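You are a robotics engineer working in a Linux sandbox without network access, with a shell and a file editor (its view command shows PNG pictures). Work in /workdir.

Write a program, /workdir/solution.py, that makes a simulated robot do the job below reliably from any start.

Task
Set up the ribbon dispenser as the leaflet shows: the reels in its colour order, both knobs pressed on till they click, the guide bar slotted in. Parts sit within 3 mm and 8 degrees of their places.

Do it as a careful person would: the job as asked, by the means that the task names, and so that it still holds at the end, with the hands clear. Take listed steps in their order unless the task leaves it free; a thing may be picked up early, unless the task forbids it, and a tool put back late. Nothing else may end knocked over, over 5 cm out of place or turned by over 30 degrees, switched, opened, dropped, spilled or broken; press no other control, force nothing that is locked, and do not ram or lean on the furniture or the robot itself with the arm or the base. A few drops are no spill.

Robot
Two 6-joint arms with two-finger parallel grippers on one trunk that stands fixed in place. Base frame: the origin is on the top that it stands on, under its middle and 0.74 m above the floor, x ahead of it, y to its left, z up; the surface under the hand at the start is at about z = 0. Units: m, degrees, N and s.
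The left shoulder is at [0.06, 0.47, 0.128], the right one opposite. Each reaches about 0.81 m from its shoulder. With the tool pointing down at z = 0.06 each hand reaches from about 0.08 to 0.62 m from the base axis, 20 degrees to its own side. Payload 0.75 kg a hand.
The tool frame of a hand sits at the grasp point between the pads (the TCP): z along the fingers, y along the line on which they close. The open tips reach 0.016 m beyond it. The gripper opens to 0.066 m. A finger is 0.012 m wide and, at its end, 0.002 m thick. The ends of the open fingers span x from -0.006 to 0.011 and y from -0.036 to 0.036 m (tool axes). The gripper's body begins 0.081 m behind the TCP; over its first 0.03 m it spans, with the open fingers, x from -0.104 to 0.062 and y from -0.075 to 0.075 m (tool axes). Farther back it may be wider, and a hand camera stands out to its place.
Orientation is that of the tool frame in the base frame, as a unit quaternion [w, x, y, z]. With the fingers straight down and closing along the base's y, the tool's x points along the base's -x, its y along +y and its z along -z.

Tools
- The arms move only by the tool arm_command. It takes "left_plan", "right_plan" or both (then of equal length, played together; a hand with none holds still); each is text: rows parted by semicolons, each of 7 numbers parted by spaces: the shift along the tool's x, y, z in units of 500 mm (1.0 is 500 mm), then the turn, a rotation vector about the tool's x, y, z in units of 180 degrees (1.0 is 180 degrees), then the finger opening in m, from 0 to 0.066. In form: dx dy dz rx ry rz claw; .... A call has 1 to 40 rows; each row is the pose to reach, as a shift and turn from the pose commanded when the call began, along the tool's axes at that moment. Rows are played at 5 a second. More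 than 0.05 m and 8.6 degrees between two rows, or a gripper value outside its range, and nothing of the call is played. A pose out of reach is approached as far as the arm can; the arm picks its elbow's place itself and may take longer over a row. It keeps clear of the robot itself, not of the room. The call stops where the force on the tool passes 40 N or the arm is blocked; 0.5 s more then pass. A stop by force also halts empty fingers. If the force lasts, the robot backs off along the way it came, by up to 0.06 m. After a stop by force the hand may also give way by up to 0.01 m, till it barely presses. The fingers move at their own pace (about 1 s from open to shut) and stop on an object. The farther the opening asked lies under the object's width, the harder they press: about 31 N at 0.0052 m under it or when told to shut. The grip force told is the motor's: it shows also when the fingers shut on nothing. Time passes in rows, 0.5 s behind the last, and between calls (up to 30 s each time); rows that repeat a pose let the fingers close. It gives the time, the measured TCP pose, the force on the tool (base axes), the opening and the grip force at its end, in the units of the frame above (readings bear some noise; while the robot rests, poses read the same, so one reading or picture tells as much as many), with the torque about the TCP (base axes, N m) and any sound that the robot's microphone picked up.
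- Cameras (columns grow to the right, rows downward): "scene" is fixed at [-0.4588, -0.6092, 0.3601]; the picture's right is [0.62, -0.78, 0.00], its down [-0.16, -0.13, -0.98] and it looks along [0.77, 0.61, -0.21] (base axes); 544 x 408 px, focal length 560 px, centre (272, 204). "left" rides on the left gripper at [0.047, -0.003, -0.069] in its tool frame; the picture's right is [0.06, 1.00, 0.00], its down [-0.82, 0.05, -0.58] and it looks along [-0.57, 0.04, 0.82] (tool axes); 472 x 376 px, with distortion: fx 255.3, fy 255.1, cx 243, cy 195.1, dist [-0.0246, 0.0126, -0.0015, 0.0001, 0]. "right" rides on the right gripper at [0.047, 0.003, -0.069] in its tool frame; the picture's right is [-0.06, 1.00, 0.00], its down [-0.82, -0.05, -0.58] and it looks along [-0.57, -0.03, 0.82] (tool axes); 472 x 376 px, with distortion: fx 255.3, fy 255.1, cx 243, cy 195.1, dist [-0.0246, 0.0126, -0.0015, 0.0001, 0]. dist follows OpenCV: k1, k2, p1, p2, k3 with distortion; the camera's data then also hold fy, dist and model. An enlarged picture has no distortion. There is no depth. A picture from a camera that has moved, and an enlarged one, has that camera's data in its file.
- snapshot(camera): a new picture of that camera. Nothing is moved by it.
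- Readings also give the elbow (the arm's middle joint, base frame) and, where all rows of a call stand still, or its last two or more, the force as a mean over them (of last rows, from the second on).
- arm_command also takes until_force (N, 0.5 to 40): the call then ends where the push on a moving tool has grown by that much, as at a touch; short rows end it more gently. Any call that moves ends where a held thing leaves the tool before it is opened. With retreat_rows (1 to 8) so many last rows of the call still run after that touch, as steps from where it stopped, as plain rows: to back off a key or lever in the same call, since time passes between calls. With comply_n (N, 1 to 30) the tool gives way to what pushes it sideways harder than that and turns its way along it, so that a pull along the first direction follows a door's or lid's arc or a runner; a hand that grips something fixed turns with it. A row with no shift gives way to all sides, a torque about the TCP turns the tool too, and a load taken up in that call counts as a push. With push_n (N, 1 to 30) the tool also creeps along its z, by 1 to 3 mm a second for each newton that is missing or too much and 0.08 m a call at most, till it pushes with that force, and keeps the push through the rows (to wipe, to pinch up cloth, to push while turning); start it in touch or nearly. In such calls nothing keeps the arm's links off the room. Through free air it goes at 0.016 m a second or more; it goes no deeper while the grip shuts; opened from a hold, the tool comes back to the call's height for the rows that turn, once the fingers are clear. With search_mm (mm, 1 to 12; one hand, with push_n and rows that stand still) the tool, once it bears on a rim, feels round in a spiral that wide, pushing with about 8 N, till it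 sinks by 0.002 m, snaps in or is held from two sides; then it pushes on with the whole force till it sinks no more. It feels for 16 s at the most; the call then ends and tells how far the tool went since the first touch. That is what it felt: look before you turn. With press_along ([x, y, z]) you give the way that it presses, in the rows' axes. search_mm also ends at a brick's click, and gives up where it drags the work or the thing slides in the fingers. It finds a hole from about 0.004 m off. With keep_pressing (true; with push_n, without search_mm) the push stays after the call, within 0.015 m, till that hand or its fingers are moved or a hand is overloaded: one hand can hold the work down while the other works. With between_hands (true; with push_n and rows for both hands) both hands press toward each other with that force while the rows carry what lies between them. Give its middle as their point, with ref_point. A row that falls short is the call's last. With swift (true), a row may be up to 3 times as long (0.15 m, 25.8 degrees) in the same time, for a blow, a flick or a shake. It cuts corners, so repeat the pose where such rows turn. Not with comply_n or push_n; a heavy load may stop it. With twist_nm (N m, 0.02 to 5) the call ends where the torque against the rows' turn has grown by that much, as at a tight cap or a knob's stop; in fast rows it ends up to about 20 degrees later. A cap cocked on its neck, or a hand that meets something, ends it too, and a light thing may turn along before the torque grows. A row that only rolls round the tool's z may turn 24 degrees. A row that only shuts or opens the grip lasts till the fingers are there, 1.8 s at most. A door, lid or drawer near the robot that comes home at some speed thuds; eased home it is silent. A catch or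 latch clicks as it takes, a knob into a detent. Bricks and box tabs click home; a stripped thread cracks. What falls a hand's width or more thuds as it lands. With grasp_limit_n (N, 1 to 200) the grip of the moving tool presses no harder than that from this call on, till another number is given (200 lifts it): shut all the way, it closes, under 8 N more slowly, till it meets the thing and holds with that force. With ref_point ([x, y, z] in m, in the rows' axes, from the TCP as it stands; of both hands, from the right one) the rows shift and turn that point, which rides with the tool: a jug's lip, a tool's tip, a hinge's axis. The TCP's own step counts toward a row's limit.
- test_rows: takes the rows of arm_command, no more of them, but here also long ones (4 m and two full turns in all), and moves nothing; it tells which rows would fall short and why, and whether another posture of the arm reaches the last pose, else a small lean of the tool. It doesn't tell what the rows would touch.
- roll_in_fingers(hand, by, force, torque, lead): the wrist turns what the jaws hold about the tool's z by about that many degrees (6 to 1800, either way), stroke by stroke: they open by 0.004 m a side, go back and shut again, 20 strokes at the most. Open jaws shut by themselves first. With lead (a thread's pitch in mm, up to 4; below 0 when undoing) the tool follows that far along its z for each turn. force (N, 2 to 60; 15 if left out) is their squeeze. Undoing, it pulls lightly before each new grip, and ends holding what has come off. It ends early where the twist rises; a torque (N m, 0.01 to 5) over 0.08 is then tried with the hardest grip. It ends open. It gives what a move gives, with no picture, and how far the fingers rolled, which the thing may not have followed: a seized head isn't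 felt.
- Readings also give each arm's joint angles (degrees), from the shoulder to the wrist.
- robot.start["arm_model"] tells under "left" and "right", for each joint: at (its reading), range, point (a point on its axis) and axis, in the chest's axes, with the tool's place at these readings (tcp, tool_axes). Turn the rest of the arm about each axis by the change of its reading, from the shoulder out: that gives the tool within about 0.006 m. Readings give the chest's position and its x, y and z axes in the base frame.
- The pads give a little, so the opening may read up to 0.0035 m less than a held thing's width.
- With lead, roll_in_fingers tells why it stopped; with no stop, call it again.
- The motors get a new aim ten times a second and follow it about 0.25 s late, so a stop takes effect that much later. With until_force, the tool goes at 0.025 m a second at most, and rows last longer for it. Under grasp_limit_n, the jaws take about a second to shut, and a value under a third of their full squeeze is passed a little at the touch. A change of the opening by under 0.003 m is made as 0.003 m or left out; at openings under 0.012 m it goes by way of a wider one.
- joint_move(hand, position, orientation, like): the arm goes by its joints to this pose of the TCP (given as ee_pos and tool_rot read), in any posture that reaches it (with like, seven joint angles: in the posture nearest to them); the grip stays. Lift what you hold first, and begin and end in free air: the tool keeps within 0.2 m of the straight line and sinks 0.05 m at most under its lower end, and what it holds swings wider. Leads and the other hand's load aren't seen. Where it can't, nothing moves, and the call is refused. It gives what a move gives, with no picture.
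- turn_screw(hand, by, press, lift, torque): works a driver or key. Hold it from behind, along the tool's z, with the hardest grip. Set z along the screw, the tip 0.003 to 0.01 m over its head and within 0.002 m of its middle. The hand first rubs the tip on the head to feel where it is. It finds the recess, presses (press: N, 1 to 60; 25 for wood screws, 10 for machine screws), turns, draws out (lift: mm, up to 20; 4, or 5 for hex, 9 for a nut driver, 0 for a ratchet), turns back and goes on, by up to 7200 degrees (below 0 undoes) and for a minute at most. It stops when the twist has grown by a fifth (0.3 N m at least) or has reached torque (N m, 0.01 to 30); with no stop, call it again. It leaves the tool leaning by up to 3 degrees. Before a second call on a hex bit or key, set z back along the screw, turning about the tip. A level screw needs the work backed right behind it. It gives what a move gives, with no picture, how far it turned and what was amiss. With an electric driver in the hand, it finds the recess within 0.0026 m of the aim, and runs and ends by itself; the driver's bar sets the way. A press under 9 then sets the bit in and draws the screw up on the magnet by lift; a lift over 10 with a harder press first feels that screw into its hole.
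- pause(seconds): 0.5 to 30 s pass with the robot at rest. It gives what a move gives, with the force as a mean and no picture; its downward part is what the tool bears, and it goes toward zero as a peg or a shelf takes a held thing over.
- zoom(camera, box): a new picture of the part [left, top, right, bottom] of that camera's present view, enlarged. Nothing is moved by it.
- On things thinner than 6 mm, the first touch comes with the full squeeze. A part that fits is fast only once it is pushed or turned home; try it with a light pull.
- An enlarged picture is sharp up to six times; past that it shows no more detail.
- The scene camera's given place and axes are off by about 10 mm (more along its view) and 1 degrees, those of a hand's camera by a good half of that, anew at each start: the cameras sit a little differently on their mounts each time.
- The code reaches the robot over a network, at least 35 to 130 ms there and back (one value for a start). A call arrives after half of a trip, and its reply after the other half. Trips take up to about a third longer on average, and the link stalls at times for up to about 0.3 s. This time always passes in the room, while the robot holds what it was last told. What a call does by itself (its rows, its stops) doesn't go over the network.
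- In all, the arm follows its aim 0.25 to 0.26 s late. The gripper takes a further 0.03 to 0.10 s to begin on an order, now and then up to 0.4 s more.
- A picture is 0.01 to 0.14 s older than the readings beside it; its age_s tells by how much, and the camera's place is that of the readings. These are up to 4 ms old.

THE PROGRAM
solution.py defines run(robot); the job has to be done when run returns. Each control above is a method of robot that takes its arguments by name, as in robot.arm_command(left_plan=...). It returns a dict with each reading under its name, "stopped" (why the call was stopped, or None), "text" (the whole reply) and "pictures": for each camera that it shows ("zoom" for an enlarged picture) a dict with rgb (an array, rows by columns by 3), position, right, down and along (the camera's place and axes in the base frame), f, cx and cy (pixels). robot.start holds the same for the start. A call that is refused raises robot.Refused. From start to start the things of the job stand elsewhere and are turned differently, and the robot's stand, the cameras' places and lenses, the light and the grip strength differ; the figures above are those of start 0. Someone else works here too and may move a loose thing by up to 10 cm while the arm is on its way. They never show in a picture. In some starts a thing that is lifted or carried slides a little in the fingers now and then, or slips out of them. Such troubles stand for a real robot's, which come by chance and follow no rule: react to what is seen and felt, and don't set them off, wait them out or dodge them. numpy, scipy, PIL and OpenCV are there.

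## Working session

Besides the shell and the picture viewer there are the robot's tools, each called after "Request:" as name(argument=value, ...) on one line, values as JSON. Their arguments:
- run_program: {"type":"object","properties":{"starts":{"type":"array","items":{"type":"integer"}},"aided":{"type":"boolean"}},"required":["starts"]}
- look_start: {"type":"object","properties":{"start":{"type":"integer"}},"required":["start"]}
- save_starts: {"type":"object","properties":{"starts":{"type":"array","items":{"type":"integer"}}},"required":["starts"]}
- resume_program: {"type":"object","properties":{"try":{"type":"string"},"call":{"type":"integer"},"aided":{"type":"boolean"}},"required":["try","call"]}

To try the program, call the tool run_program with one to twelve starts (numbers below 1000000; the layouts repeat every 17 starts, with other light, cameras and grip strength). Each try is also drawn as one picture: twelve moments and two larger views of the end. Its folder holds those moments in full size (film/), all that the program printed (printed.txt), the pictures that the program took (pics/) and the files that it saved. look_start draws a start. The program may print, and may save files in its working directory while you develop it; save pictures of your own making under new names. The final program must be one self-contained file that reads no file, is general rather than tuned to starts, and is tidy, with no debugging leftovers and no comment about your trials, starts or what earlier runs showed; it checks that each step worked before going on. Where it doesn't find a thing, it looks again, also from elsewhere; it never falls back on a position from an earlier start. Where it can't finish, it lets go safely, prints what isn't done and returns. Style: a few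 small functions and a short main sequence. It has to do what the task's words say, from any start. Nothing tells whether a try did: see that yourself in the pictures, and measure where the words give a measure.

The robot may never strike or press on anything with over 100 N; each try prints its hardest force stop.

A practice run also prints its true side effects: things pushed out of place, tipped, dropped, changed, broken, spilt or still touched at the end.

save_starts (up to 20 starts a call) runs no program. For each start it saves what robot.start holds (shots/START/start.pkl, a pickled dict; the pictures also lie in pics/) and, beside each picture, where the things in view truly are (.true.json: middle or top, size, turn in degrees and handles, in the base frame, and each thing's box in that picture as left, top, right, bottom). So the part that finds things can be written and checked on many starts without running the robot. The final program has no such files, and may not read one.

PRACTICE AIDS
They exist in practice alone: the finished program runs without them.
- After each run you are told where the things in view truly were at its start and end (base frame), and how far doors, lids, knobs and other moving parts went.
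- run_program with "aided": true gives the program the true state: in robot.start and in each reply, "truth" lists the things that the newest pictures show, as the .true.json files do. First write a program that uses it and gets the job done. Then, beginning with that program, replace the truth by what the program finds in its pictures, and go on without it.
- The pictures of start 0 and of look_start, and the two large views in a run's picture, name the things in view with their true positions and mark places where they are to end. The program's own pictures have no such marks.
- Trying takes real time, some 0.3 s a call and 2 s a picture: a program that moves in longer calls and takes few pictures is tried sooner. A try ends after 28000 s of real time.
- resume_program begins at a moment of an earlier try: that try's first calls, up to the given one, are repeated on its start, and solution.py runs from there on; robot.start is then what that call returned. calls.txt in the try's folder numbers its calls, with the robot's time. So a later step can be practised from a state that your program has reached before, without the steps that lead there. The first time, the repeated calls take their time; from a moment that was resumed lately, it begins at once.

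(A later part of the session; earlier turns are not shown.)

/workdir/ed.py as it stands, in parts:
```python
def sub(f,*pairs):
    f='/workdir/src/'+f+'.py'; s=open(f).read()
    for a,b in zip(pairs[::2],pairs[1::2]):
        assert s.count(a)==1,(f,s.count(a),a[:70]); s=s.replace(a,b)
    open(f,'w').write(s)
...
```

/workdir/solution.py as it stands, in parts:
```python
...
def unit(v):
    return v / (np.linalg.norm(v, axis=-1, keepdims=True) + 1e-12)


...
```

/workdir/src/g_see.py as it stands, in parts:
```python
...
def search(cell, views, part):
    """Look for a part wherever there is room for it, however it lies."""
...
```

```bash
cd /workdir && cat src/g_see.py | head -420
```

```text
# ---------------------------------------------------------------- finding things

CELL = 0.004
GROUND = np.stack(np.meshgrid(np.arange(-0.1, 0.76, CELL), np.arange(-0.68, 0.72, CELL), 0, indexing='ij'), -1)[:, :, 0]


def overhead(views, thing, height):
    """A map of a thing's colour on a level, as the mean of all the views that show each place."""
    points = GROUND + height * Z
    tones = np.array([sample(view.tone(thing.tone), view.project(points)) for view in views])
    some, plan = tones.max(0) > 0.3, np.zeros(points.shape[:2], np.float32)
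    weights = np.array([view.shows(points[some], thing) * (view.eye[2] / length(points[some] - view.eye)) ** 4
                        for view in views])
    plan[some] = (weights * tones[:, some]).sum(0) / (weights.sum(0) + 0.2)
    return plan


def rectangles(plan, size, count, rim=0.016):
    """The poses, best first, at which a rectangle of that size stands out most from its rim on a map."""
    span = int((length(np.array(size)) / 2 + rim) / CELL) + 1
    x, y = np.mgrid[-span:span + 1, -span:span + 1] * CELL
    yaws, scores = np.radians(np.arange(0, 180, 4)), []
    for yaw in yaws:
        out = np.maximum(np.abs(x * np.cos(yaw) + y * np.sin(yaw)) - size[0] / 2,
                         np.abs(y * np.cos(yaw) - x * np.sin(yaw)) - size[1] / 2)
        inside, around = out <= 0, (out > 0) & (out < rim)
        kernel = inside / inside.sum() - around / around.sum()
        scores.append(cv2.filter2D(plan, -1, kernel, borderType=cv2.BORDER_CONSTANT))
    score, which = np.max(scores, 0), np.argmax(scores, 0)
    for _ in range(count):
        at = np.unravel_index(score.argmax(), score.shape)
        yield pose(GROUND[at], turn(Z * yaws[which[at]]))
        score[length(GROUND - GROUND[at]) < 0.03] = -1


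def swung(view, T, angle):
    """Likely nudges of a thing at T, as it appears when the wrist is off by about that many degrees."""
    return spread(4, angle, lever=T[:3, 3] - apply(view.camera @ inv(view.arm.mount), -HAND * Z))


def search_stand(views, stand, tilt):
    plan = overhead(views, stand, 0.02) * (length(GROUND - [0.28, 0.05, 0]) < 0.3)
    guesses = [T @ pose(R=turn(Z * flip)) for T in rectangles(plan, (0.228, 0.122), 4) for flip in (0, np.pi)]
    return best_of(fit(views, stand, T, spread((6, 6, 3 * tilt), (tilt, tilt, 2))) for T in guesses)


def sighting(view, thing, T):
    """Where a thing's edge points lie in a picture: the points in its own frame, their pixels and their normals."""
    points, normals, _ = outline(view, thing, T, 50)
    return view, thing, apply(inv(T), points), view.project(points), normals


def sight_stand(cell):
    """Look at the stand from several sides with each hand."""
    sightings = []
    for arm in cell.arms:
        guess, before = pose((0.28, 0.05, 0)), len(sightings)
        for yaw, lean, sway in ((0, 15, 0), (-65, 30, -15), (-130, 10, 15), (0, 38, 0), (130, 25, -15), (65, 10, 20)):
            poses = (viewpoint(arm, apply(guess, 0.04 * Z), 0.36 / np.cos(np.hypot(more, sway) * DEG), yaw, more, sway)
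                     for more in range(lean, 60, 5))
            if visit(cell, arm, poses):
                view = arm.look()
                quality, T = fit([view], cell.stand, guess, swung(view, guess, 2.5))
                if quality < 0.55:
                    quality, T = search_stand([view], cell.stand, 3)
                quality, T = fit([view], cell.stand, T, spread(4, 1.5))
                if quality > 0.5:
                    guess = T
                    sightings.append(sighting(view, cell.stand, T))
        if len(sightings) < before + 3:
            raise Trouble(f'the {arm.side} camera did not see the stand often enough')
    cell.stand.pose = guess
    return sightings


def calibrate(cell, sightings):
    """Find the errors of the joints' readings and the cameras' mounts with which all sightings agree."""
    def misses(x):
        for arm, (errors, shift) in zip(cell.arms, x[:24].reshape(2, 2, 6)):
            arm.errors, arm.mount = errors, nudged(pose(), shift) @ arm.first_mount
        for thing, (*place, yaw) in zip(things, x[24:].reshape(-1, 3)):
            thing.pose = pose((*place, 0), turn(Z * yaw))
        found = [x[:24] / likely]
        for view, thing, points, pixels, normals in sightings:
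            relocate(view)
            found.append(((view.project(apply(thing.pose, points)) - pixels) * normals).sum(1) / 2)
        return np.concatenate(found)

    things = list({thing: 0 for _, thing, *_ in sightings})
    likely = np.tile(np.r_[[2 * DEG] * 6, np.diag(spread(0.6, 0.4))], 2)
    start = [np.r_[arm.errors, np.zeros(6)] for arm in cell.arms]
    start += [(*thing.pose[:2, 3], np.arctan2(thing.pose[1, 0], thing.pose[0, 0])) for thing in things]
    result = least_squares(misses, np.concatenate(start), loss='soft_l1', x_scale=0.01, ftol=1e-4)
    log('calibration', len(sightings), result.fun[24:].std().round(2))  # dev
    if np.mean(np.abs(misses(result.x)) > 2) > 0.1:
        misses(np.concatenate(start))  # takes the errors back
        raise Trouble('the sightings do not agree')


def relocate(view):
    view.camera = chain(view.arm.shoulder, view.arm.true(view.read))[0] @ view.arm.mount


def balance(arm, views):
    """Set a camera's colour gains so that the commonest colour, the table's, comes out as its bluish grey."""
    points, views = GROUND[::3, ::3].reshape(-1, 3), [view for view in views if view.arm is arm]
    colours = [sample(view.rgb, view.project(points)[None])[0, view.shows(points)] for view in views]
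    logs = np.log(5 + np.vstack(colours))
    counts = cv2.GaussianBlur(np.histogram2d(*(logs[:, ::2] - logs[:, 1:2]).T, 100, [(-0.5, 0.5)] * 2)[0], (0, 0), 1.5)
    red, blue = np.array(np.unravel_index(counts.argmax(), counts.shape)) / 100 - 0.495
    gains = np.exp([-0.07 - red, 0, 0.04 - blue], dtype=np.float32)
    arm.gains = arm.gains * gains
    for view in views:
        view.rgb *= gains


def find_board(cell, arm, views):
    """Add the board on an arm's side to the cell. Returns sightings of it."""
    board, own = Thing('board', BOARD, wood, BOARD + RAILS), [view for view in views if view.arm is arm]
    guesses = rectangles(np.minimum(overhead(own, board, 0.015), 0.7) ** 2, (0.27, 0.22), 4)
    quality, T = best_of(fit(own, board, T, spread((10, 10, 2), (0.5, 0.5, 2))) for T in guesses)
    if quality < 0.25:
        return []
    board.pose = T
    cell.things.append(board)
    fits = [fit([view], board, T, swung(view, T, 1)) for view in views]
    return [sighting(view, board, seen) for view, (quality, seen) in zip(views, fits) if quality > 0.6]


def find_leaflet(views, leaflet):
    guesses = [pose((x, y, 0)) for x in np.arange(0.38, 0.6, 0.04) for y in np.arange(-0.08, 0.2, 0.08)]
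    _, T = best_of(fit(views, leaflet, T, spread((20, 25, 2), (0.3, 0.3, 3))) for T in guesses)
    return best_of(fit(views, leaflet, nudged(T, np.r_[off, 0]), spread(5, 0.5))
                   for off in product((-0.01, 0.01), repeat=2))


def find_walls(views, leaflet):
    """The corner of the room: the leaflet stands at the back wall, and the table's colour ends at the left one."""
    wide = (overhead(views, Thing('table', TABLE, bluish), 0) > 0.4).sum(0) > 25
    return pose((leaflet.pose[0, 3] + 0.21, GROUND[0, wide, 1].max(initial=0.58), 0))


def read_order(view, leaflet, reels):
    """The reels from left to right as the leaflet's picture from above has them, its guide bar being in front."""
    _, T = fit([view], leaflet, leaflet.pose, spread(3, 0.5))
    page = np.stack(np.meshgrid(0, np.arange(-110, -206, -1), np.arange(30, 100), indexing='ij'), -1)[0] * MM
    points = apply(T @ PAGE, page)
    plans = [sample(view.tone(reel.tone), view.project(points)) * view.shows(points, leaflet) for reel in reels]
    rows = np.array([cv2.GaussianBlur(plan, (0, 0), 3).max(1) for plan in plans])
    if rows.max(1).min() > 0.3 and np.diff(np.sort(rows.argmax(1))).min() > 5:
        return [reels[i] for i in np.argsort(rows.argmax(1))]


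def blobs(views, part, size, count):
    """Places, best first, where a patch of a part's colour and about that size stands out."""
    heights = (0.013, 0.028, 0.043, ROD_Z * MM)
    plans = [overhead(views, part, height) for height in heights]
    scores = np.array([cv2.GaussianBlur(plan, (0, 0), 0.3 * size / CELL)
                       - 0.7 * cv2.GaussianBlur(plan, (0, 0), size / CELL) for plan in plans])
    for _ in range(count):
        level, *at = np.unravel_index(scores.argmax(), scores.shape)
        if scores.max() > 0.1:
            yield GROUND[*at] + heights[level] * Z
        scores[:, length(GROUND - GROUND[*at]) < 0.6 * size] = 0


def filled(views, part, T):
    """How much of a part's outline at the pose T is filled with its colour."""
    points = apply(T, np.vstack([part.hulls[0].points * share for share in (0.2, 0.4, 0.6, 0.8)]))
    tones = [sample(view.tone(part.tone), view.project(points)[None])[0, view.shows(points, part)] for view in views]
    return np.concatenate(tones).sum() / (sum(map(len, tones)) + 3)


def weigh(views, part, guess, nudges, full=1.0):
    """Fit a part in the nearest views. Returns how well its edges and its colour agree with them, and its pose.

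    full is the share of its colour that is enough."""
    views = [view for view in views if view.shows(apply(guess, part.hulls[0].points), part).any()]
    views = sorted(views, key=lambda view: length(view.eye - guess[:3, 3]))[:4]
    quality, T = fit(views, part, guess, nudges)
    T = T @ pose(R=turn(-X * rotvec(guess[:3, :3].T @ T[:3, :3])))
    return quality and quality * ramp(filled(views, part, T), 0, full), T


def pointing(place, yaw, rise):
    return pose(place, turn(Z * yaw * DEG) @ turn(Y * -rise * DEG))


def guess_bar(views, bar):
    """Poses of the bar on its edge, on a board or on the table."""
    for height in (0.028, 0.013):
        for T in rectangles(overhead(views, bar, height), (0.2, 0.016), 2):
            yield weigh(views, bar, pose(height * Z) @ T, spread(6, 2) * bar.freedom)[1]


def guess_round(views, part):
    axes = [(yaw, 0) for yaw in range(0, 180, 30)] + [(yaw, 50) for yaw in range(0, 360, 60)] + [(0, 90)]
    for place in blobs(views, part, 1.5 * part.radius, 8):
        yield best_of(weigh(views, part, pointing(place, *axis), spread(5, 12)) for axis in axes)[1]


def search(cell, views, part):
    """Look for a part wherever there is room for it, however it lies."""
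    found = []
    for guess in (guess_round if part.round else guess_bar)(views, part):
        quality, T = weigh(views, part, guess, spread(2, 5 if part.round else 1) * part.freedom)
        if cell.clearance(np.r_[T[:3, 3], 0][None]) > (0.005 if part.round else -0.004):
            found.append((quality, T))
        if best_of(found)[0] > (0.35 if part.round else 0.6):
            break
    return best_of(found)


SURVEY = ((0.42, 0.38, 0.31, 0, 12), (0.26, 0.25, 0.32, 0, 15), (0.33, 0.2, 0.32, -90, 8),
          (0.38, 0.35, 0.32, -90, 14), (0.36, 0.46, 0.32, -90, 16))
SECOND_SURVEY = ((0.46, 0.44, 0.3, -45, 10), (0.42, 0.3, 0.32, 30, -10), (0.27, 0.14, 0.3, -30, 10),
                 (0.2, 0.16, 0.3, -120, 0), (0.27, 0.36, 0.3, -150, 10))


def look_around(cell, spots):
    views = []
    park(cell, *cell.arms)
    for spot in spots:
        travel(cell, {arm: mirrored(arm, *spot) for arm in cell.arms})
        views += [arm.look() for arm in cell.arms]
    return views


def follow(views, part, rise=0):
    """Find a part again near where it was, about rise mm higher or lower. Returns whether it is there."""
    if part.pose is None:
        return False
    quality, T = weigh(views, part, part.pose, spread((6, 6, rise), 4) * part.freedom, 0.75)
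    if quality > 0.35:
        part.pose = T
    return quality > 0.35


def find_parts(cell, views, parts):
    """Note where the parts are, with no pose for those that the views do not show."""
    lost = [part for part in parts if not follow(views, part)]
    for part in lost:
        part.pose = None
    for part in lost:
        quality, T = search(cell, views, part)
        log('found', part.name, '%.2f' % quality, T is not None and T[:3, [3, 0]].T.ravel())  # dev
        part.pose = T if quality > 0.2 else None


def see_stand(cell, view, slack):
    """Find the stand again within about slack mm, if enough of it is in the view."""
    if len(outline(view, cell.stand, cell.stand.pose)[0]) < 60:
        return
    quality, T = fit([view], cell.stand, cell.stand.pose, spread(slack, slack / 3))
    log('  stand', '%.2f' % quality, (gap(cell.stand.pose, T) / U6).round(1), show=[(cell.stand, T)])  # dev
    if quality < 0.25:
        raise Trouble('the stand is not where it was')
    cell.shift_stand(T)


def get_bearings(cell):
    """Calibrate the arms and the cameras, and find everything on the table."""
    sightings = sight_stand(cell)
    calibrate(cell, sightings)
    views = look_around(cell, SURVEY)
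    for arm in cell.arms:
        balance(arm, views)
    calibrate(cell, sightings + [seen for arm in cell.arms for seen in find_board(cell, arm, views)])
    quality, cell.leaflet.pose = find_leaflet(views, cell.leaflet)
    if quality < 0.2:
        raise Trouble('the leaflet was not found')
    cell.walls.pose, cell.unseen.pose = find_walls(views, cell.leaflet), None
    find_parts(cell, views, [*cell.reels, cell.bar, *cell.knobs])


def looks_at(cell, point, distance, angles):
    """Views of a point at each set of viewpoint angles that an arm can take up, the nearest arm first."""
    for angle in angles:
        for arm in sorted(cell.arms, key=lambda arm: length(arm.shoulder - point)):
            if visit(cell, arm, [viewpoint(arm, point, distance, *angle)]):
                yield arm.look()
                break


def locate(cell, part):
    """Look at a loose part and its neighbours from close by, as they may have rolled or been moved."""
    views, angles = [], [(0, 15, 0), (-60, 0, -20), (60, 0, 20), (0, 40, 0), (0, -20, 0)]
    for view in looks_at(cell, part.pose[:3, 3], 0.27, angles):
        views.append(view)
        seen = [loose for loose in cell.parts if not cell.engaged(loose) and follow([view], loose)]
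        if follow([view.arm.zoom(view, part.pose[:3, 3], part.radius + 0.018)], part, 5) or part in seen:
            return
    find_parts(cell, views, [part])
    if part.pose is None:
        raise Trouble(f'the {part.name} is gone from where it was')


def view_stand(cell, wanted):
    """A view of the whole stand from above, leaning toward its front by about the wanted degrees."""
    middle = apply(cell.stand.pose, 0.06 * Z)
    for lean, sway in product(sorted((42, 30, 18, 0, -15), key=lambda lean: abs(lean - wanted)), (0, 15, -15)):
        facing = cell.stand.pose[:3, :3] @ turn(np.array([lean, sway, 0]) * DEG)
        for arm in sorted(cell.arms, key=lambda arm: length(arm.tool[:3, 3] - middle)):
            if visit(cell, arm, (sighted(arm, middle, distance, facing @ turn(Z * yaw * DEG), 12)
                                 for distance, yaw in product((0.29, 0.26, 0.33), (90, -90)))):
                return arm.zoom(arm.look(), middle, 0.115)
    raise Trouble('no camera gets above the stand')


def stops(cell, part):
    """Poses in which a part may have stopped on its way to its seat, apart from those that others take up."""
    if part.round:
        others = [other.pose for other in cell.parts if other is not part and other.pose is not None]
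        poses = [cell.short_of_seat(part, far) for far in np.arange(0, part.depth, 4)]
        return [T for T in poses if all(length((T - other)[:3, 3]) > 0.014 for other in others)]
    return [cell.short_of_seat(part, far) @ pose(along * MM * X, turn(Y * tilt))
            for far, tilt in ((0, 0), (5, 0.05), (5, -0.05), (10, 0.1), (10, -0.1), (20, 0))
            for along in ((0, -8, 8) if far > 5 else [0])]


def measure(cell, view, part):
    """Note where a part sits on the stand. Returns whether the view shows it there."""
    expected = part.round and part.pose is not None
    full = 0.45 if expected and part in cell.reels else 0.75  # glare pales a ribbon
    nudges = spread(0.7 + np.abs(part.way) + 2 * X * (not part.round), 0.5, cell.stand.pose)
    fits = [weigh([view], part, T, nudges, full) for T in stops(cell, part) if filled([view], part, T) > 0.4 * full]
    quality, T = best_of((quality * (1 - 0.12 * ramp(np.hypot(*cell.off_seat(part, T)), 2, 5)), T)
                         for quality, T in fits)
    shown = quality > (0.15 if expected else 0.25)
    if shown:
        part.pose = T
    log('  inspect', part.name, '%.2f' % quality, shown and np.round(cell.off_seat(part), 1), show=[(part, T)])  # dev
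    return shown


def inspect(cell):
    """Measure the parts on the stand and look there for those that are missing, from several sides if need be."""
    parts = [part for part in cell.parts if part.pose is None or cell.engaged(part)]
    for lean in (30, 18, 42):
        view = view_stand(cell, lean)
        see_stand(cell, view, 3)
        parts = [part for part in parts if not measure(cell, view, part)]
        if not parts:
            break
    for part in parts:
        part.pose = None


def examine(cell, knob):
    """Make out which way a knob's hole faces, from a close look at one of its ends."""
    place, axes = knob.pose[:3, 3], [(yaw, 0) for yaw in range(0, 360, 30)] + [(0, 90), (0, -90)]
    angles = [(0, 40, 0), (90, 0, 35), (-90, 0, -35), (0, -25, 0), (0, 20, 25), (0, 20, -25)]
    for view in looks_at(cell, place, 0.19, angles):
        views = [view.arm.zoom(view, place, 0.03)]
        _, T = best_of(weigh(views, knob, pointing(place, *axis), spread(4, 10)) for axis in axes)
        away, facing = sorted((weigh(views, knob, T @ pose(R=turn(Z * flip)), spread(2, 5)) for flip in (0, np.pi)),
                              key=lambda end: end[1][:3, 0] @ (view.eye - place))
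        views[0].things = []
        hole, _ = fit(views, Thing('hole', HOLE, brown), facing[1], spread(0.3, 1))
        quality, T = facing if hole > 0.33 else away
        log('  examine %.2f %.2f hole %.2f' % (facing[0], away[0], hole), T[:3, 0] @ unit(view.eye - place), show=[(knob, T)])  # dev
        if quality > 0.4 and abs(T[:3, 0] @ unit(view.eye - place)) > 0.3:
            knob.pose = T
            return
    raise Trouble('the hole of the knob was not found')


def read_leaflet(cell):
    """Give each part its seat on the stand, the reels in the leaflet's order."""
    def on_rod(part, end, x, slack):
        part.seat = pose(np.array([end * x, ROD_Y, ROD_Z]) * MM, turn(Z * np.pi * (end > 0)))
        part.way, part.depth, part.slack = -end * X, ROD_END + 11.2 - x, slack

    picture = apply(cell.leaflet.pose @ PAGE, (0, -0.155, 0.06))
    views = looks_at(cell, picture, 0.3, [(-40, 40, -20), (-40, 30, 0), (0, 45, -30), (0, 20, 0)])
    order = next(filter(None, (read_order(view, cell.leaflet, cell.reels) for view in views)), None)
    if order is None:
        raise Trouble('the leaflet could not be read')
    for end, reels, knob in zip((-1, 1), (order[2::-1], order[3:]), cell.knobs):
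        on_rod(knob, end, KNOB_X, 4)
        for rank, reel in enumerate(reels):
            on_rod(reel, end, (REEL_PITCH + 0.15) * (rank + 1), 0.9)  # a hair outward, as later parts push inward
    cell.bar.seat = pose(np.array([0, SLOT_Y, SLOT_FLOOR + 13]) * MM)
    cell.bar.way, cell.bar.depth, cell.bar.slack = -Z, SLOT_TOP - SLOT_FLOOR, 2
    cell.reels.sort(key=lambda reel: abs(reel.seat[0, 3]))


def look_again(cell, spots):
    """Look over the whole table for the stand and the loose parts."""
    views, T = look_around(cell, spots), cell.stand.pose
    level = pointing(T[:3, 3] * [1, 1, 0], np.arctan2(T[1, 0], T[0, 0]) / DEG, 0)
    cell.shift_stand(best_of([fit(views, cell.stand, level, spread((6, 6, 1), (0.3, 0.3, 2))),
                              search_stand(views, cell.stand, 0.3)])[1])
    inspect(cell)
    find_parts(cell, views, [part for part in (*cell.reels, cell.bar, *cell.knobs) if not cell.engaged(part)])
```

```bash
cd /workdir && cat t69.py | head -60 && cat fin.py | head -60 && cat ed.py | head -40 && cat chk.py | head -60
```

```text
"""examine scores; truth: an untouched knob's hole faces the middle (y=0)"""
from util import *
import re
rows=[]
for d in sorted(glob.glob('runs/01[78]_*')+glob.glob('runs/02[0234]_*')):
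    run=(int(d[5:8]),int(d.split('start')[1])); S={x[0]:x[1][0][1] for n,kw,x in load(run) if n=='note' and kw=='show'}
    for l in open(d+'/log.txt'):
        m=re.search(r'p(\d+) +examine ([\d.]+) ([\d.]+) hole ([\d.]+) (\S+)',l)
        if m:
            k,f,a,h,c=map(float,m.groups()); T=S[int(k)]
            if T[2,3]>0.022: rows.append((f,a,h,c*np.sign(-T[1,0]*T[1,3]),abs(T[1,0])))
R=np.array(rows); np.save('v/ex.npy',R)
for name,s in (('hole end',R[:,3]>0.3),('closed end',R[:,3]<-0.3)):
    r=R[s]; print(name,len(r),'hole',np.percentile(r[:,2],[0,2,5,10,50,90,95,98,100]).round(2),'f-a',np.percentile(r[:,0]-r[:,1],[0,5,50,95,100]).round(2))
    r=r[np.argsort(r[:,2]*np.sign(r[:,3]))][:6]; print(r.round(2).tolist())
print('side-on',(np.abs(R[:,3])<=0.3).sum())
"""build the final solution.py (no dev lines)"""
import glob,re,ast,collections
out=[]
for f in sorted(glob.glob('/workdir/src/[a-w]_*.py')):
    for l in open(f).read().splitlines():
        if '# dev:' in l: out.append(re.match(' *',l).group()+l.split('# dev: ')[1])
        elif not l.endswith('# dev'): out.append(l)
s='\n'.join(out)+'\n'; tree=ast.parse(s); open('/workdir/solution.py','w').write(s)
words=collections.Counter(re.findall(r'[A-Za-z_]\w*',re.sub(r'""".*?"""','',s,flags=re.S)))
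names={n.name for n in ast.walk(tree) if isinstance(n,(ast.FunctionDef,ast.ClassDef))}|{n.id for n in ast.walk(tree) if isinstance(n,ast.Name) and isinstance(n.ctx,ast.Store)}|{n.arg for n in ast.walk(tree) if isinstance(n,ast.arg)}|{a.asname or a.name for n in ast.walk(tree) if isinstance(n,(ast.Import,ast.ImportFrom)) for a in n.names}|{n.attr for n in ast.walk(tree) if isinstance(n,ast.Attribute) and isinstance(n.ctx,ast.Store)}
import builtins
print(len(out),'lines; unused:',[n for n in names if words[n]<2],'undefined:',{n.id for n in ast.walk(tree) if isinstance(n,ast.Name)}-names-set(dir(builtins))-{'trouble'})
for i,l in enumerate(out):
    if len(l)>120: print(i+1,len(l),l)
def sub(f,*pairs):
    f='/workdir/src/'+f+'.py'; s=open(f).read()
    for a,b in zip(pairs[::2],pairs[1::2]):
        assert s.count(a)==1,(f,s.count(a),a[:70]); s=s.replace(a,b)
    open(f,'w').write(s)
def cut(f,start,end,new):
    f='/workdir/src/'+f+'.py'; s=open(f).read(); assert s.count(start)==1,(f,s.count(start),start); a=s.index(start); b=s.index(end,a+1) if end else len(s)
    open(f,'w').write(s[:a]+new+s[b:])
"""stdin lines: start sx sy yaw, then x y (mm) of 6 reels, bar, 2 knobs"""
import sys,numpy as np
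for l in sys.stdin:
    v=np.array(l.split(),float); a=np.radians(v[3]); R=np.array([[np.cos(a),-np.sin(a)],[np.sin(a),np.cos(a)]])
    p=(v[4:].reshape(-1,2)-v[1:3])@R; p[7:]=p[7:][np.argsort(p[7:,0])]
    e=p-np.c_[[-70.5,-47,-23.5,23.5,47,70.5,0,-94.5,94.5],[15]*6+[-44,15,15]]
    print(int(v[0]),e[:,0].round(1),'worst %.1f'%np.linalg.norm(e,axis=1).max())
```

```bash
cd /workdir && cat src/i_do.py src/j_main.py | head -400
```

```text
# ---------------------------------------------------------------- handling parts

def close_in(cell, arm, part, tool):
    """Bring the open fingers around a part by eye. tool is their pose in the part's frame."""
    arm.claw = min(part.opening + 0.016, OPEN)
    travel(cell, {arm: backed(part.pose @ tool, 0.06)})
    for distance, slack in ((0.028, 6), (0, 2)):
        view = arm.zoom(arm.look(), part.pose[:3, 3], part.radius + 3 * slack * MM)
        quality, T = weigh([view], part, part.pose, spread(slack, slack) * part.freedom, 0.45)
        log('  see', '%.2f' % quality, (gap(part.pose, T) / U6).round(1), show=[(part, T)])  # dev
        if quality < 0.22 or length(gap(part.pose, T)[:3]) > 4 * slack * MM:
            raise Trouble(f'the {part.name} is not where it was')
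        part.pose, arm.claw = T, arm.claw if distance else part.opening
        arm.reach(backed(T @ tool, distance), within=4 if distance else 2)


def grasp(cell, arm, part, hold, turned):
    close_in(cell, arm, part, turned @ inv(hold))
    arm.grip(0)
    if arm.width > part.width + 0.001:  # the tips have met what the part lies in
        part.pose = nudged(part.pose, 0.003 * Z)
        arm.grip(part.opening)
        arm.reach(part.pose @ turned @ inv(hold))
        arm.grip(0)
    log('  grip', arm.width, (gap(part.pose @ turned @ inv(hold), arm.tool) / U6).round(1))  # dev
    if abs(arm.width + 0.002 - part.width) > 0.003 + part.width / 10:
        raise Trouble(f'the grip on the {part.name} failed')
    arm.held, arm.in_hand = part, nudged(hold @ inv(turned), (inv(arm.tool) @ part.pose - hold)[:3, 3] * [1, 0, 1])


def take(cell, arm, part, hold, turned):
    grasp(cell, arm, part, hold, turned)
    arm.reach(nudged(arm.tool, 0.05 * Z))
    check_hold(arm)


def check_hold(arm):
    """See how the held part now sits in the fingers; the farther it seems to have slid, the plainer that must show."""
    def refit(pitch, size):
        nudges = spread(2, 4) if part.round else spread((2, 0.1, 2), (0.05, 3, 0.05), tool, (part.pose - tool)[:3, 3])
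        quality, T = weigh(views, part, tool @ nudged(arm.in_hand, np.r_[0 * X, Y * pitch * DEG]), size * nudges, 0.6)
        slid = gap(pose(), inv(tool) @ T @ inv(arm.in_hand))
        doubt = (0.37 if part.round else 0.15) * ramp(length(slid[:3]) / MM + 8 * length(slid[3:]), -0.7, 3)
        return quality * (1 - doubt), T

    view, part, tool = arm.look(), arm.held, arm.tool
    views = [arm.zoom(view, part.pose[:3, 3], part.radius + 0.008)]
    quality, T = best_of([(weigh(views, part, part.pose, spread(0.1, 0.1), 0.6)[0] + 0.03, part.pose), refit(0, 1)])
    if quality < 0.35:
        quality, T = best_of([(quality, T)] + [refit(pitch, 2) for pitch in ((-20, 0, 20) if part.round else [0])])
    log('  hold', '%.2f' % quality, (gap(arm.in_hand, inv(arm.tool) @ T) / U6).round(1), show=[(part, T)])  # dev
    if quality < 0.15:
        raise Trouble(f'the {part.name} does not sit in the fingers')
    part.pose, arm.in_hand = T, inv(arm.tool) @ T
    return view


def let_go(arm):
    part, arm.held = arm.held, None
    part.pose = arm.tool @ arm.in_hand
    arm.grip(min(part.opening, 2.1 * part.width))
    arm.reach(backed(arm.tool, 0.06))


def carry(cell, arm, poses):
    """Bring the held part over the last of its poses, turned so that it can go to them all."""
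    _, turned = best_turn(cell, arm, arm.held, arm.in_hand, poses, 30)
    if turned is None:
        raise Trouble(f'the {arm.held.name} cannot be brought there as it is held')
    arm.in_hand = arm.in_hand @ inv(turned)
    travel(cell, {arm: backed(poses[-1] @ inv(arm.in_hand), 0.06)})


def set_down(cell, arm, T):
    carry(cell, arm, [T])
    check_hold(arm)
    arm.reach(nudged(T, 0.005 * Z) @ inv(arm.in_hand), within=1.5)
    arm.reach(nudged(arm.tool, ((T - arm.tool @ arm.in_hand)[2, 3] - 0.0005) * Z))
    let_go(arm)


def fetch(cell, part):
    """Get a part into a hand that can fit it, by way of the table if it needs a new grip. Returns the arm."""
    for _ in range(4):
        locate(cell, part)
        if cell.engaged(part):
            raise Trouble(f'the {part.name} is on the stand already')
        if part in cell.knobs:
            examine(cell, part)
        arm, hold, turned, stop = choose_move(cell, part)
        park(cell, cell.other(arm))
        take(cell, arm, part, hold, turned)
        if stop is None:
            return arm
        set_down(cell, arm, stop)
    raise Trouble(f'no good grip on the {part.name}')


# ---------------------------------------------------------------- fitting parts

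def watch(cell, arm, slack=1.5):
    """See the held part and the stand in one picture. Returns how many mm the part has still to go."""
    view = check_hold(arm)
    before, aside = cell.stand.pose, cell.off_seat(arm.held)[1]
    see_stand(cell, view, slack)
    if cell.engaged(arm.held) and cell.off_seat(arm.held)[1] > aside + 2:
        cell.shift_stand(before)  # the stand cannot have moved away from a part that is in it
    log('  off', np.round(cell.off_seat(arm.held), 1))  # dev
    return cell.off_seat(arm.held)[0]


def bring(cell, arm, distance, slant=pose(), **how):
    """Move the held part to where it has so many mm still to go, turned and shifted there by slant."""
    arm.reach(cell.short_of_seat(arm.held, distance) @ slant @ inv(arm.in_hand), **how)


def line_up(cell, arm, short, slant=pose()):
    """Bring the held part in line with its way in, so many mm short of its first touch."""
    part = arm.held
    for within in (1.1, 1.1, 1.3, 1.3, 1.6, 1.6, 2, 2):
        bring(cell, arm, part.depth + short + 11.5, slant)
        watch(cell, arm)
        for ahead in (5.5, 0):
            bring(cell, arm, part.depth + short + ahead, slant, within=5)
        watch(cell, arm, 1)
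        if cell.off_seat(part, part.pose @ inv(slant))[1] < within:
            return
    raise Trouble(f'the {part.name} could not be lined up')


def rock(cell, arm, poses, sway, rows):
    """Lead the held part through these poses, rocking it along the stand's axes so that it does not stay caught."""
    corners, shares = [arm.held.pose, *poses], np.arange(1, rows + 1) / rows
    poses = [nudged(A, share * gap(A, B)) for A, B in zip(corners, corners[1:]) for share in shares]
    sways = np.sin(np.outer(range(1, len(poses) + 1), [45, 60, 45]) * DEG) * sway * MM @ cell.stand.pose[:3, :3].T
    play({arm: [joints_for(arm.shoulder, nudged(T, aside) @ inv(arm.in_hand)) for T, aside in zip(poses, sways)]})
    arm.held.pose = arm.tool @ arm.in_hand
    log('  rock', np.round(cell.off_seat(arm.held), 1), Rec.it.last[arm.side + '_force'])  # dev
    arm.held.round or arm.look()  # dev


def comes_free(cell, arm):
    """Draw the held part back a little. Returns whether it has come free rather than taken the stand along."""
    before = arm.tool
    bring(cell, arm, arm.held.depth + 10)
    view, step = arm.look(), (arm.tool - before)[:3, 3]
    stayed, *followed = (fit([view], cell.stand, nudged(cell.stand.pose, share * step), spread(2, 1))
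                         for share in (0, 0.5, 1))
    quality, T = best_of(followed)
    log('  free', '%.2f %.2f' % (stayed[0], quality), show=[(cell.stand, T)])  # dev
    if quality > max(1.3 * stayed[0], 0.25):
        cell.shift_stand(T)
    return cell.off_seat(arm.held)[0] > arm.held.depth + 1


def thread(cell, arm):
    """Ease the held part onto the rod, rocking it where it sticks and starting afresh where it has missed."""
    for tried in range(5):
        if not tried or comes_free(cell, arm):
            line_up(cell, arm, 2.5)
            bring(cell, arm, arm.held.depth - 6, pace=0.003)
            watch(cell, arm)
        if not cell.engaged(arm.held):
            rock(cell, arm, [cell.short_of_seat(arm.held, arm.held.depth - 8)], (0, 1.4, 2.7), 24)
            watch(cell, arm)
        if cell.engaged(arm.held):
            return
    raise Trouble(f'the {arm.held.name} did not go onto the rod')


def slot_in(cell, arm):
    """Dip the end of the held bar that is under the camera into its slot, then wag the other end down into its own."""
    def slant(along, tilt, wag=0.0):
        return pose(end * (100 + along) * MM * X, turn(np.array([0, end * tilt, wag]) * DEG)) @ pose(-end * 0.1 * X)

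    bar, end = arm.held, np.sign(arm.in_hand[0, 0])
    for _ in range(4):
        line_up(cell, arm, 4, slant(-2, 2.5))
        bring(cell, arm, 13, slant(-2, 2.5), pace=0.003)
        arm.look(); log('  rock dip')  # dev
        rock(cell, arm, [cell.short_of_seat(bar, 13) @ slant(1.5, 2.5)], (0, 0, 0), 4)
        wags = [cell.short_of_seat(bar, 13 - i / 3) @ slant(1, 1.8 - i / 2, 0.8 * (-1) ** i) for i in range(7)]
        rock(cell, arm, wags, (1, 0, 0), 4)
        rock(cell, arm, [cell.short_of_seat(bar, 5)], (1.5, 1, 0), 12)
        watch(cell, arm)
        if cell.engaged(bar):
            return
    raise Trouble('the guide bar did not go into its slots')


def slide_home(cell, arm, left):
    """Slide the held part along the rod by the mm that are left, unless the stand gives way instead."""
    offset, extra, stood = watch(cell, arm) - left, 0, cell.stand.pose
    for _ in range(10):
        if abs(left) < arm.held.slack or length((cell.stand.pose - stood)[:2, 3]) > 0.006:
            return
        goal = max(left - 30, 4) if left > 9 else 0
        bring(cell, arm, offset + goal - extra, pace=0.006)
        left = watch(cell, arm) - offset
        extra = np.clip(extra + 0.6 * (left - goal), -3, 4)


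def regrasp(cell, part):
    """Grip a part that is on its way to its seat. Returns the arm."""
    for _, arm, hold, turned in grips(cell, part, [part.pose, cell.short_of_seat(part, 0)], limit=30):
        park(cell, cell.other(arm))
        grasp(cell, arm, part, hold, turned)
        return arm
    raise Trouble(f'no grip on the {part.name}')


def place(cell, part):
    """Put a part into its seat, unless it is there."""
    for _ in range(3):
        if cell.seated(part):
            return
        if part.pose is None:
            raise Trouble(f'the {part.name} has not been found')
        if cell.engaged(part):
            left, arm = cell.off_seat(part)[0], regrasp(cell, part)
        else:
            arm = fetch(cell, part)
            carry(cell, arm, cell.seat_poses(part))
            watch(cell, arm, 3)
            (thread if part.round else slot_in)(cell, arm)
            left = cell.off_seat(part)[0]
        if part.round:
            slide_home(cell, arm, left)
        else:
            rock(cell, arm, [cell.short_of_seat(part, -4)], (1.5, 1, 0), 24)
        let_go(arm)
        inspect(cell)
        save(cell)  # dev
    if not cell.seated(part):
        raise Trouble(f'the {part.name} does not stay in its seat')


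def share_knobs(cell):
    """The knobs are alike, so give each end of the rod the one that is nearer to it."""
    def distance(knobs):
        return sum(length((cell.short_of_seat(knob, 0) - other.pose)[:3, 3]) ** 0.5
                   for knob, other in zip(cell.knobs, knobs) if other.pose is not None)

    a, b = cell.knobs
    if distance([b, a]) < distance([a, b]):
        a.pose, b.pose = b.pose, a.pose


def clicked(cell):
    return sum(arm.clicks for arm in cell.arms) >= len(cell.knobs)


def press_knobs(cell):
    """Press the knobs against each other with the fingertips, harder and harder, till both have clicked."""
    def tools(distance):
        return {arm: cell.short_of_seat(knob, distance) @ inv(hold) for knob, (arm, hold) in zip(cell.knobs, holds)}

    def press(force, distance=0):
        for knob, (arm, _) in zip(cell.knobs, holds):
            arm.push = force * cell.stand.pose[:3, :3] @ knob.way
        play({arm: arm.line(T, 0.004) for arm, T in tools(distance).items()})
        log('F', force, *[(gap(T, arm.tool) / U6).round(1) for arm, T in tools(0).items()], Rec.it.last['left_force'], Rec.it.last['right_force'])  # dev

    holds = pressing_holds(cell)
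    park(cell, *cell.arms)
    for arm, T in tools(10).items():
        arm.claw = 0
        travel(cell, {arm: backed(T, 0.06)})
        arm.reach(T, within=4)
    for force in range(0, 40, 3):
        press(force)
        if clicked(cell):
            break
    for force in (force + 3, force / 2, 0):
        press(force)
    press(0, 10)
    for arm in cell.arms:
        arm.reach(backed(arm.tool, 0.06))
        arm.claw = OPEN
    if not clicked(cell):
        raise Trouble('the knobs did not both click')


# ---------------------------------------------------------------- the job

def put_aside(cell, arm):
    """Set the held part down on a free spot of the table."""
    part = arm.held
    if cell.off_seat(part)[1] < 12 and not comes_free(cell, arm):
        raise Trouble(f'the {part.name} is stuck on the stand')
    arm.reach(nudged(arm.tool, 0.03 * Z))
    places = resting_places(cell, part)
    for _, T in sorted(places, key=lambda place: place[0] + 3 * length((place[1] - arm.tool)[:3, 3])):
        if best_turn(cell, arm, part, arm.in_hand, [T], 6)[1] is not None:
            return set_down(cell, arm, T)


def free_hands(cell):
    """Leave what the hands hold where it is safe, draw them back and park them."""
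    for arm in cell.arms:
        arm.push = 0 * X
        with suppress(Trouble):
            if arm.held and arm.width > arm.held.width / 3 and not cell.engaged(arm.held):
                put_aside(cell, arm)
        with suppress(Trouble):
            arm.held = None
            arm.grip(min(arm.width + 0.012, OPEN))
            if arm.tool[2, 3] < 0.2:
                arm.reach(backed(arm.tool, 0.06))
    for arm in cell.arms:
        with suppress(Trouble, arm.robot.Refused):
            arm.claw = OPEN
            arm.take_over()
            park(cell, arm)


def place_all(cell, parts):
    """Place the parts in turn, and then once more any that a later one has shifted."""
    for part in parts * 2:
        place(cell, part)


def assemble(cell):
    """Do the leaflet's steps in their order, passing over those that are done."""
    place_all(cell, cell.reels)
    share_knobs(cell)
    place_all(cell, cell.knobs)
    if not clicked(cell):
        press_knobs(cell)
        inspect(cell)
        place_all(cell, cell.reels)
        save(cell)  # dev
    place(cell, cell.bar)


def undone(cell):
    return [f'the {part.name} is not in its place' for part in cell.parts if not cell.seated(part, 1.5)] \
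        + ['the knobs have not both clicked'] * (not clicked(cell))


def run(robot):
    cell = begin(robot)  # dev: cell = Cell(robot)
    for attempt in range(12):  # dev: for _ in range(12):
        try:
            free_hands(cell)
            if cell.bar.seat is None:
                get_bearings(cell)
                read_leaflet(cell)
                save(cell)  # dev
            elif attempt:  # dev: else:
                look_again(cell, SURVEY + SECOND_SURVEY * any(part.pose is None for part in cell.parts))
            assemble(cell)
            faults = undone(cell)
        except (Trouble, robot.Refused) as trouble:
            faults = [str(trouble), *undone(cell)]
        if not faults:
            break
        log('TROUBLE', faults[0])  # dev
        print('Trying again:', faults[0])
    free_hands(cell)
    print('Not done: ' + '; '.join(faults) if faults else 'The dispenser is set up.')
```

```bash
cd /workdir && grep -h "examine" runs/0[12]*/log.txt 2>/dev/null | python3 -c "
import sys,re,numpy as np
R=[]
for l in sys.stdin:
    m=re.search(r'examine ([\d.]+) ([\d.]+) hole ([\d.]+) (\S+)',l)
    if m: R.append(list(map(float,m.groups())))
R=np.array(R); s=R[:,2]+R[:,0]-R[:,1]
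print(len(R)); print(np.histogram(s,np.arange(-0.8,1.3,0.1)))
for r,x in sorted(zip(R.tolist(),s),key=lambda a:a[1]):
    if x>0.0: print(r,round(x,2))
" | head -60
```

```text
136
(array([ 0,  0,  0,  0,  6, 50, 53,  7,  5,  1,  2,  3,  0,  1,  0,  1,  5,
        2,  0,  0]), array([-8.00000000e-01, -7.00000000e-01, -6.00000000e-01, -5.00000000e-01,
       -4.00000000e-01, -3.00000000e-01, -2.00000000e-01, -1.00000000e-01,
       -2.22044605e-16,  1.00000000e-01,  2.00000000e-01,  3.00000000e-01,
        4.00000000e-01,  5.00000000e-01,  6.00000000e-01,  7.00000000e-01,
        8.00000000e-01,  9.00000000e-01,  1.00000000e+00,  1.10000000e+00,
        1.20000000e+00]))
[0.29, 0.5, 0.22, -0.21760879929742022] 0.01
[0.37, 0.51, 0.16, -0.3175293631022908] 0.02
[0.55, 0.56, 0.03, -0.7512104375829408] 0.02
[0.34, 0.48, 0.22, -0.35196316596835375] 0.08
[0.44, 0.68, 0.33, -0.3068986246196306] 0.09
[0.52, 0.75, 0.33, -0.4027124677968926] 0.1
[0.37, 0.5, 0.33, -0.38637430800594696] 0.2
[0.44, 0.61, 0.37, 0.3756768426696487] 0.2
[0.53, 0.66, 0.43, 0.05301242966324654] 0.3
[0.54, 0.65, 0.44, 0.0458246301144607] 0.33
[0.55, 0.64, 0.44, 0.056905875774290064] 0.35
[0.51, 0.49, 0.49, 0.014328332305157936] 0.51
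[0.69, 0.56, 0.64, 0.5739164800543443] 0.77
[0.58, 0.52, 0.74, 0.5515998513991408] 0.8
[0.7, 0.55, 0.67, 0.5714449220427859] 0.82
[0.7, 0.55, 0.67, 0.5699192744280352] 0.82
[0.66, 0.55, 0.73, 0.6404653400831261] 0.84
[0.6, 0.51, 0.75, 0.7567574202801006] 0.84
[0.73, 0.56, 0.76, 0.4894497913828668] 0.93
[0.84, 0.72, 0.85, 0.45930709040857515] 0.97
```

```bash
cd /workdir && grep -c "evidence" src/g_see.py; cat > e11.py <<'EOF'
from ed import *
sub('g_see',
"        quality, T = facing if hole > 0.33 else away\n",
"        evidence = hole + facing[0] - away[0] - 0.45\n        quality, T = facing if evidence > 0 else away\n",
"        if quality > 0.4 and abs(T[:3, 0] @ unit(view.eye - place)) > 0.3:\n",
"        if quality > 0.4 and abs(evidence) > 0.1 and abs(T[:3, 0] @ unit(view.eye - place)) > 0.3:\n")
EOF
grep -q evidence src/g_see.py || python3 e11.py; python3 fin.py | head; rm -rf old/src_027; cp -r src old/src_027; sed -n '/^def examine/,/^def read_leaflet/p' solution.py | head -30
```

```text
0
1597 lines; unused: [] undefined: set()
def examine(cell, knob):
    """Make out which way a knob's hole faces, from a close look at one of its ends."""
    place, axes = knob.pose[:3, 3], [(yaw, 0) for yaw in range(0, 360, 30)] + [(0, 90), (0, -90)]
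    angles = [(0, 40, 0), (90, 0, 35), (-90, 0, -35), (0, -25, 0), (0, 20, 25), (0, 20, -25)]
    for view in looks_at(cell, place, 0.19, angles):
        views = [view.arm.zoom(view, place, 0.03)]
        _, T = best_of(weigh(views, knob, pointing(place, *axis), spread(4, 10)) for axis in axes)
        away, facing = sorted((weigh(views, knob, T @ pose(R=turn(Z * flip)), spread(2, 5)) for flip in (0, np.pi)),
                              key=lambda end: end[1][:3, 0] @ (view.eye - place))
        views[0].things = []
        hole, _ = fit(views, Thing('hole', HOLE, brown), facing[1], spread(0.3, 1))
        evidence = hole + facing[0] - away[0] - 0.45
        quality, T = facing if evidence > 0 else away
        if quality > 0.4 and abs(evidence) > 0.1 and abs(T[:3, 0] @ unit(view.eye - place)) > 0.3:
            knob.pose = T
            return
    raise Trouble('the hole of the knob was not found')


def read_leaflet(cell):
```

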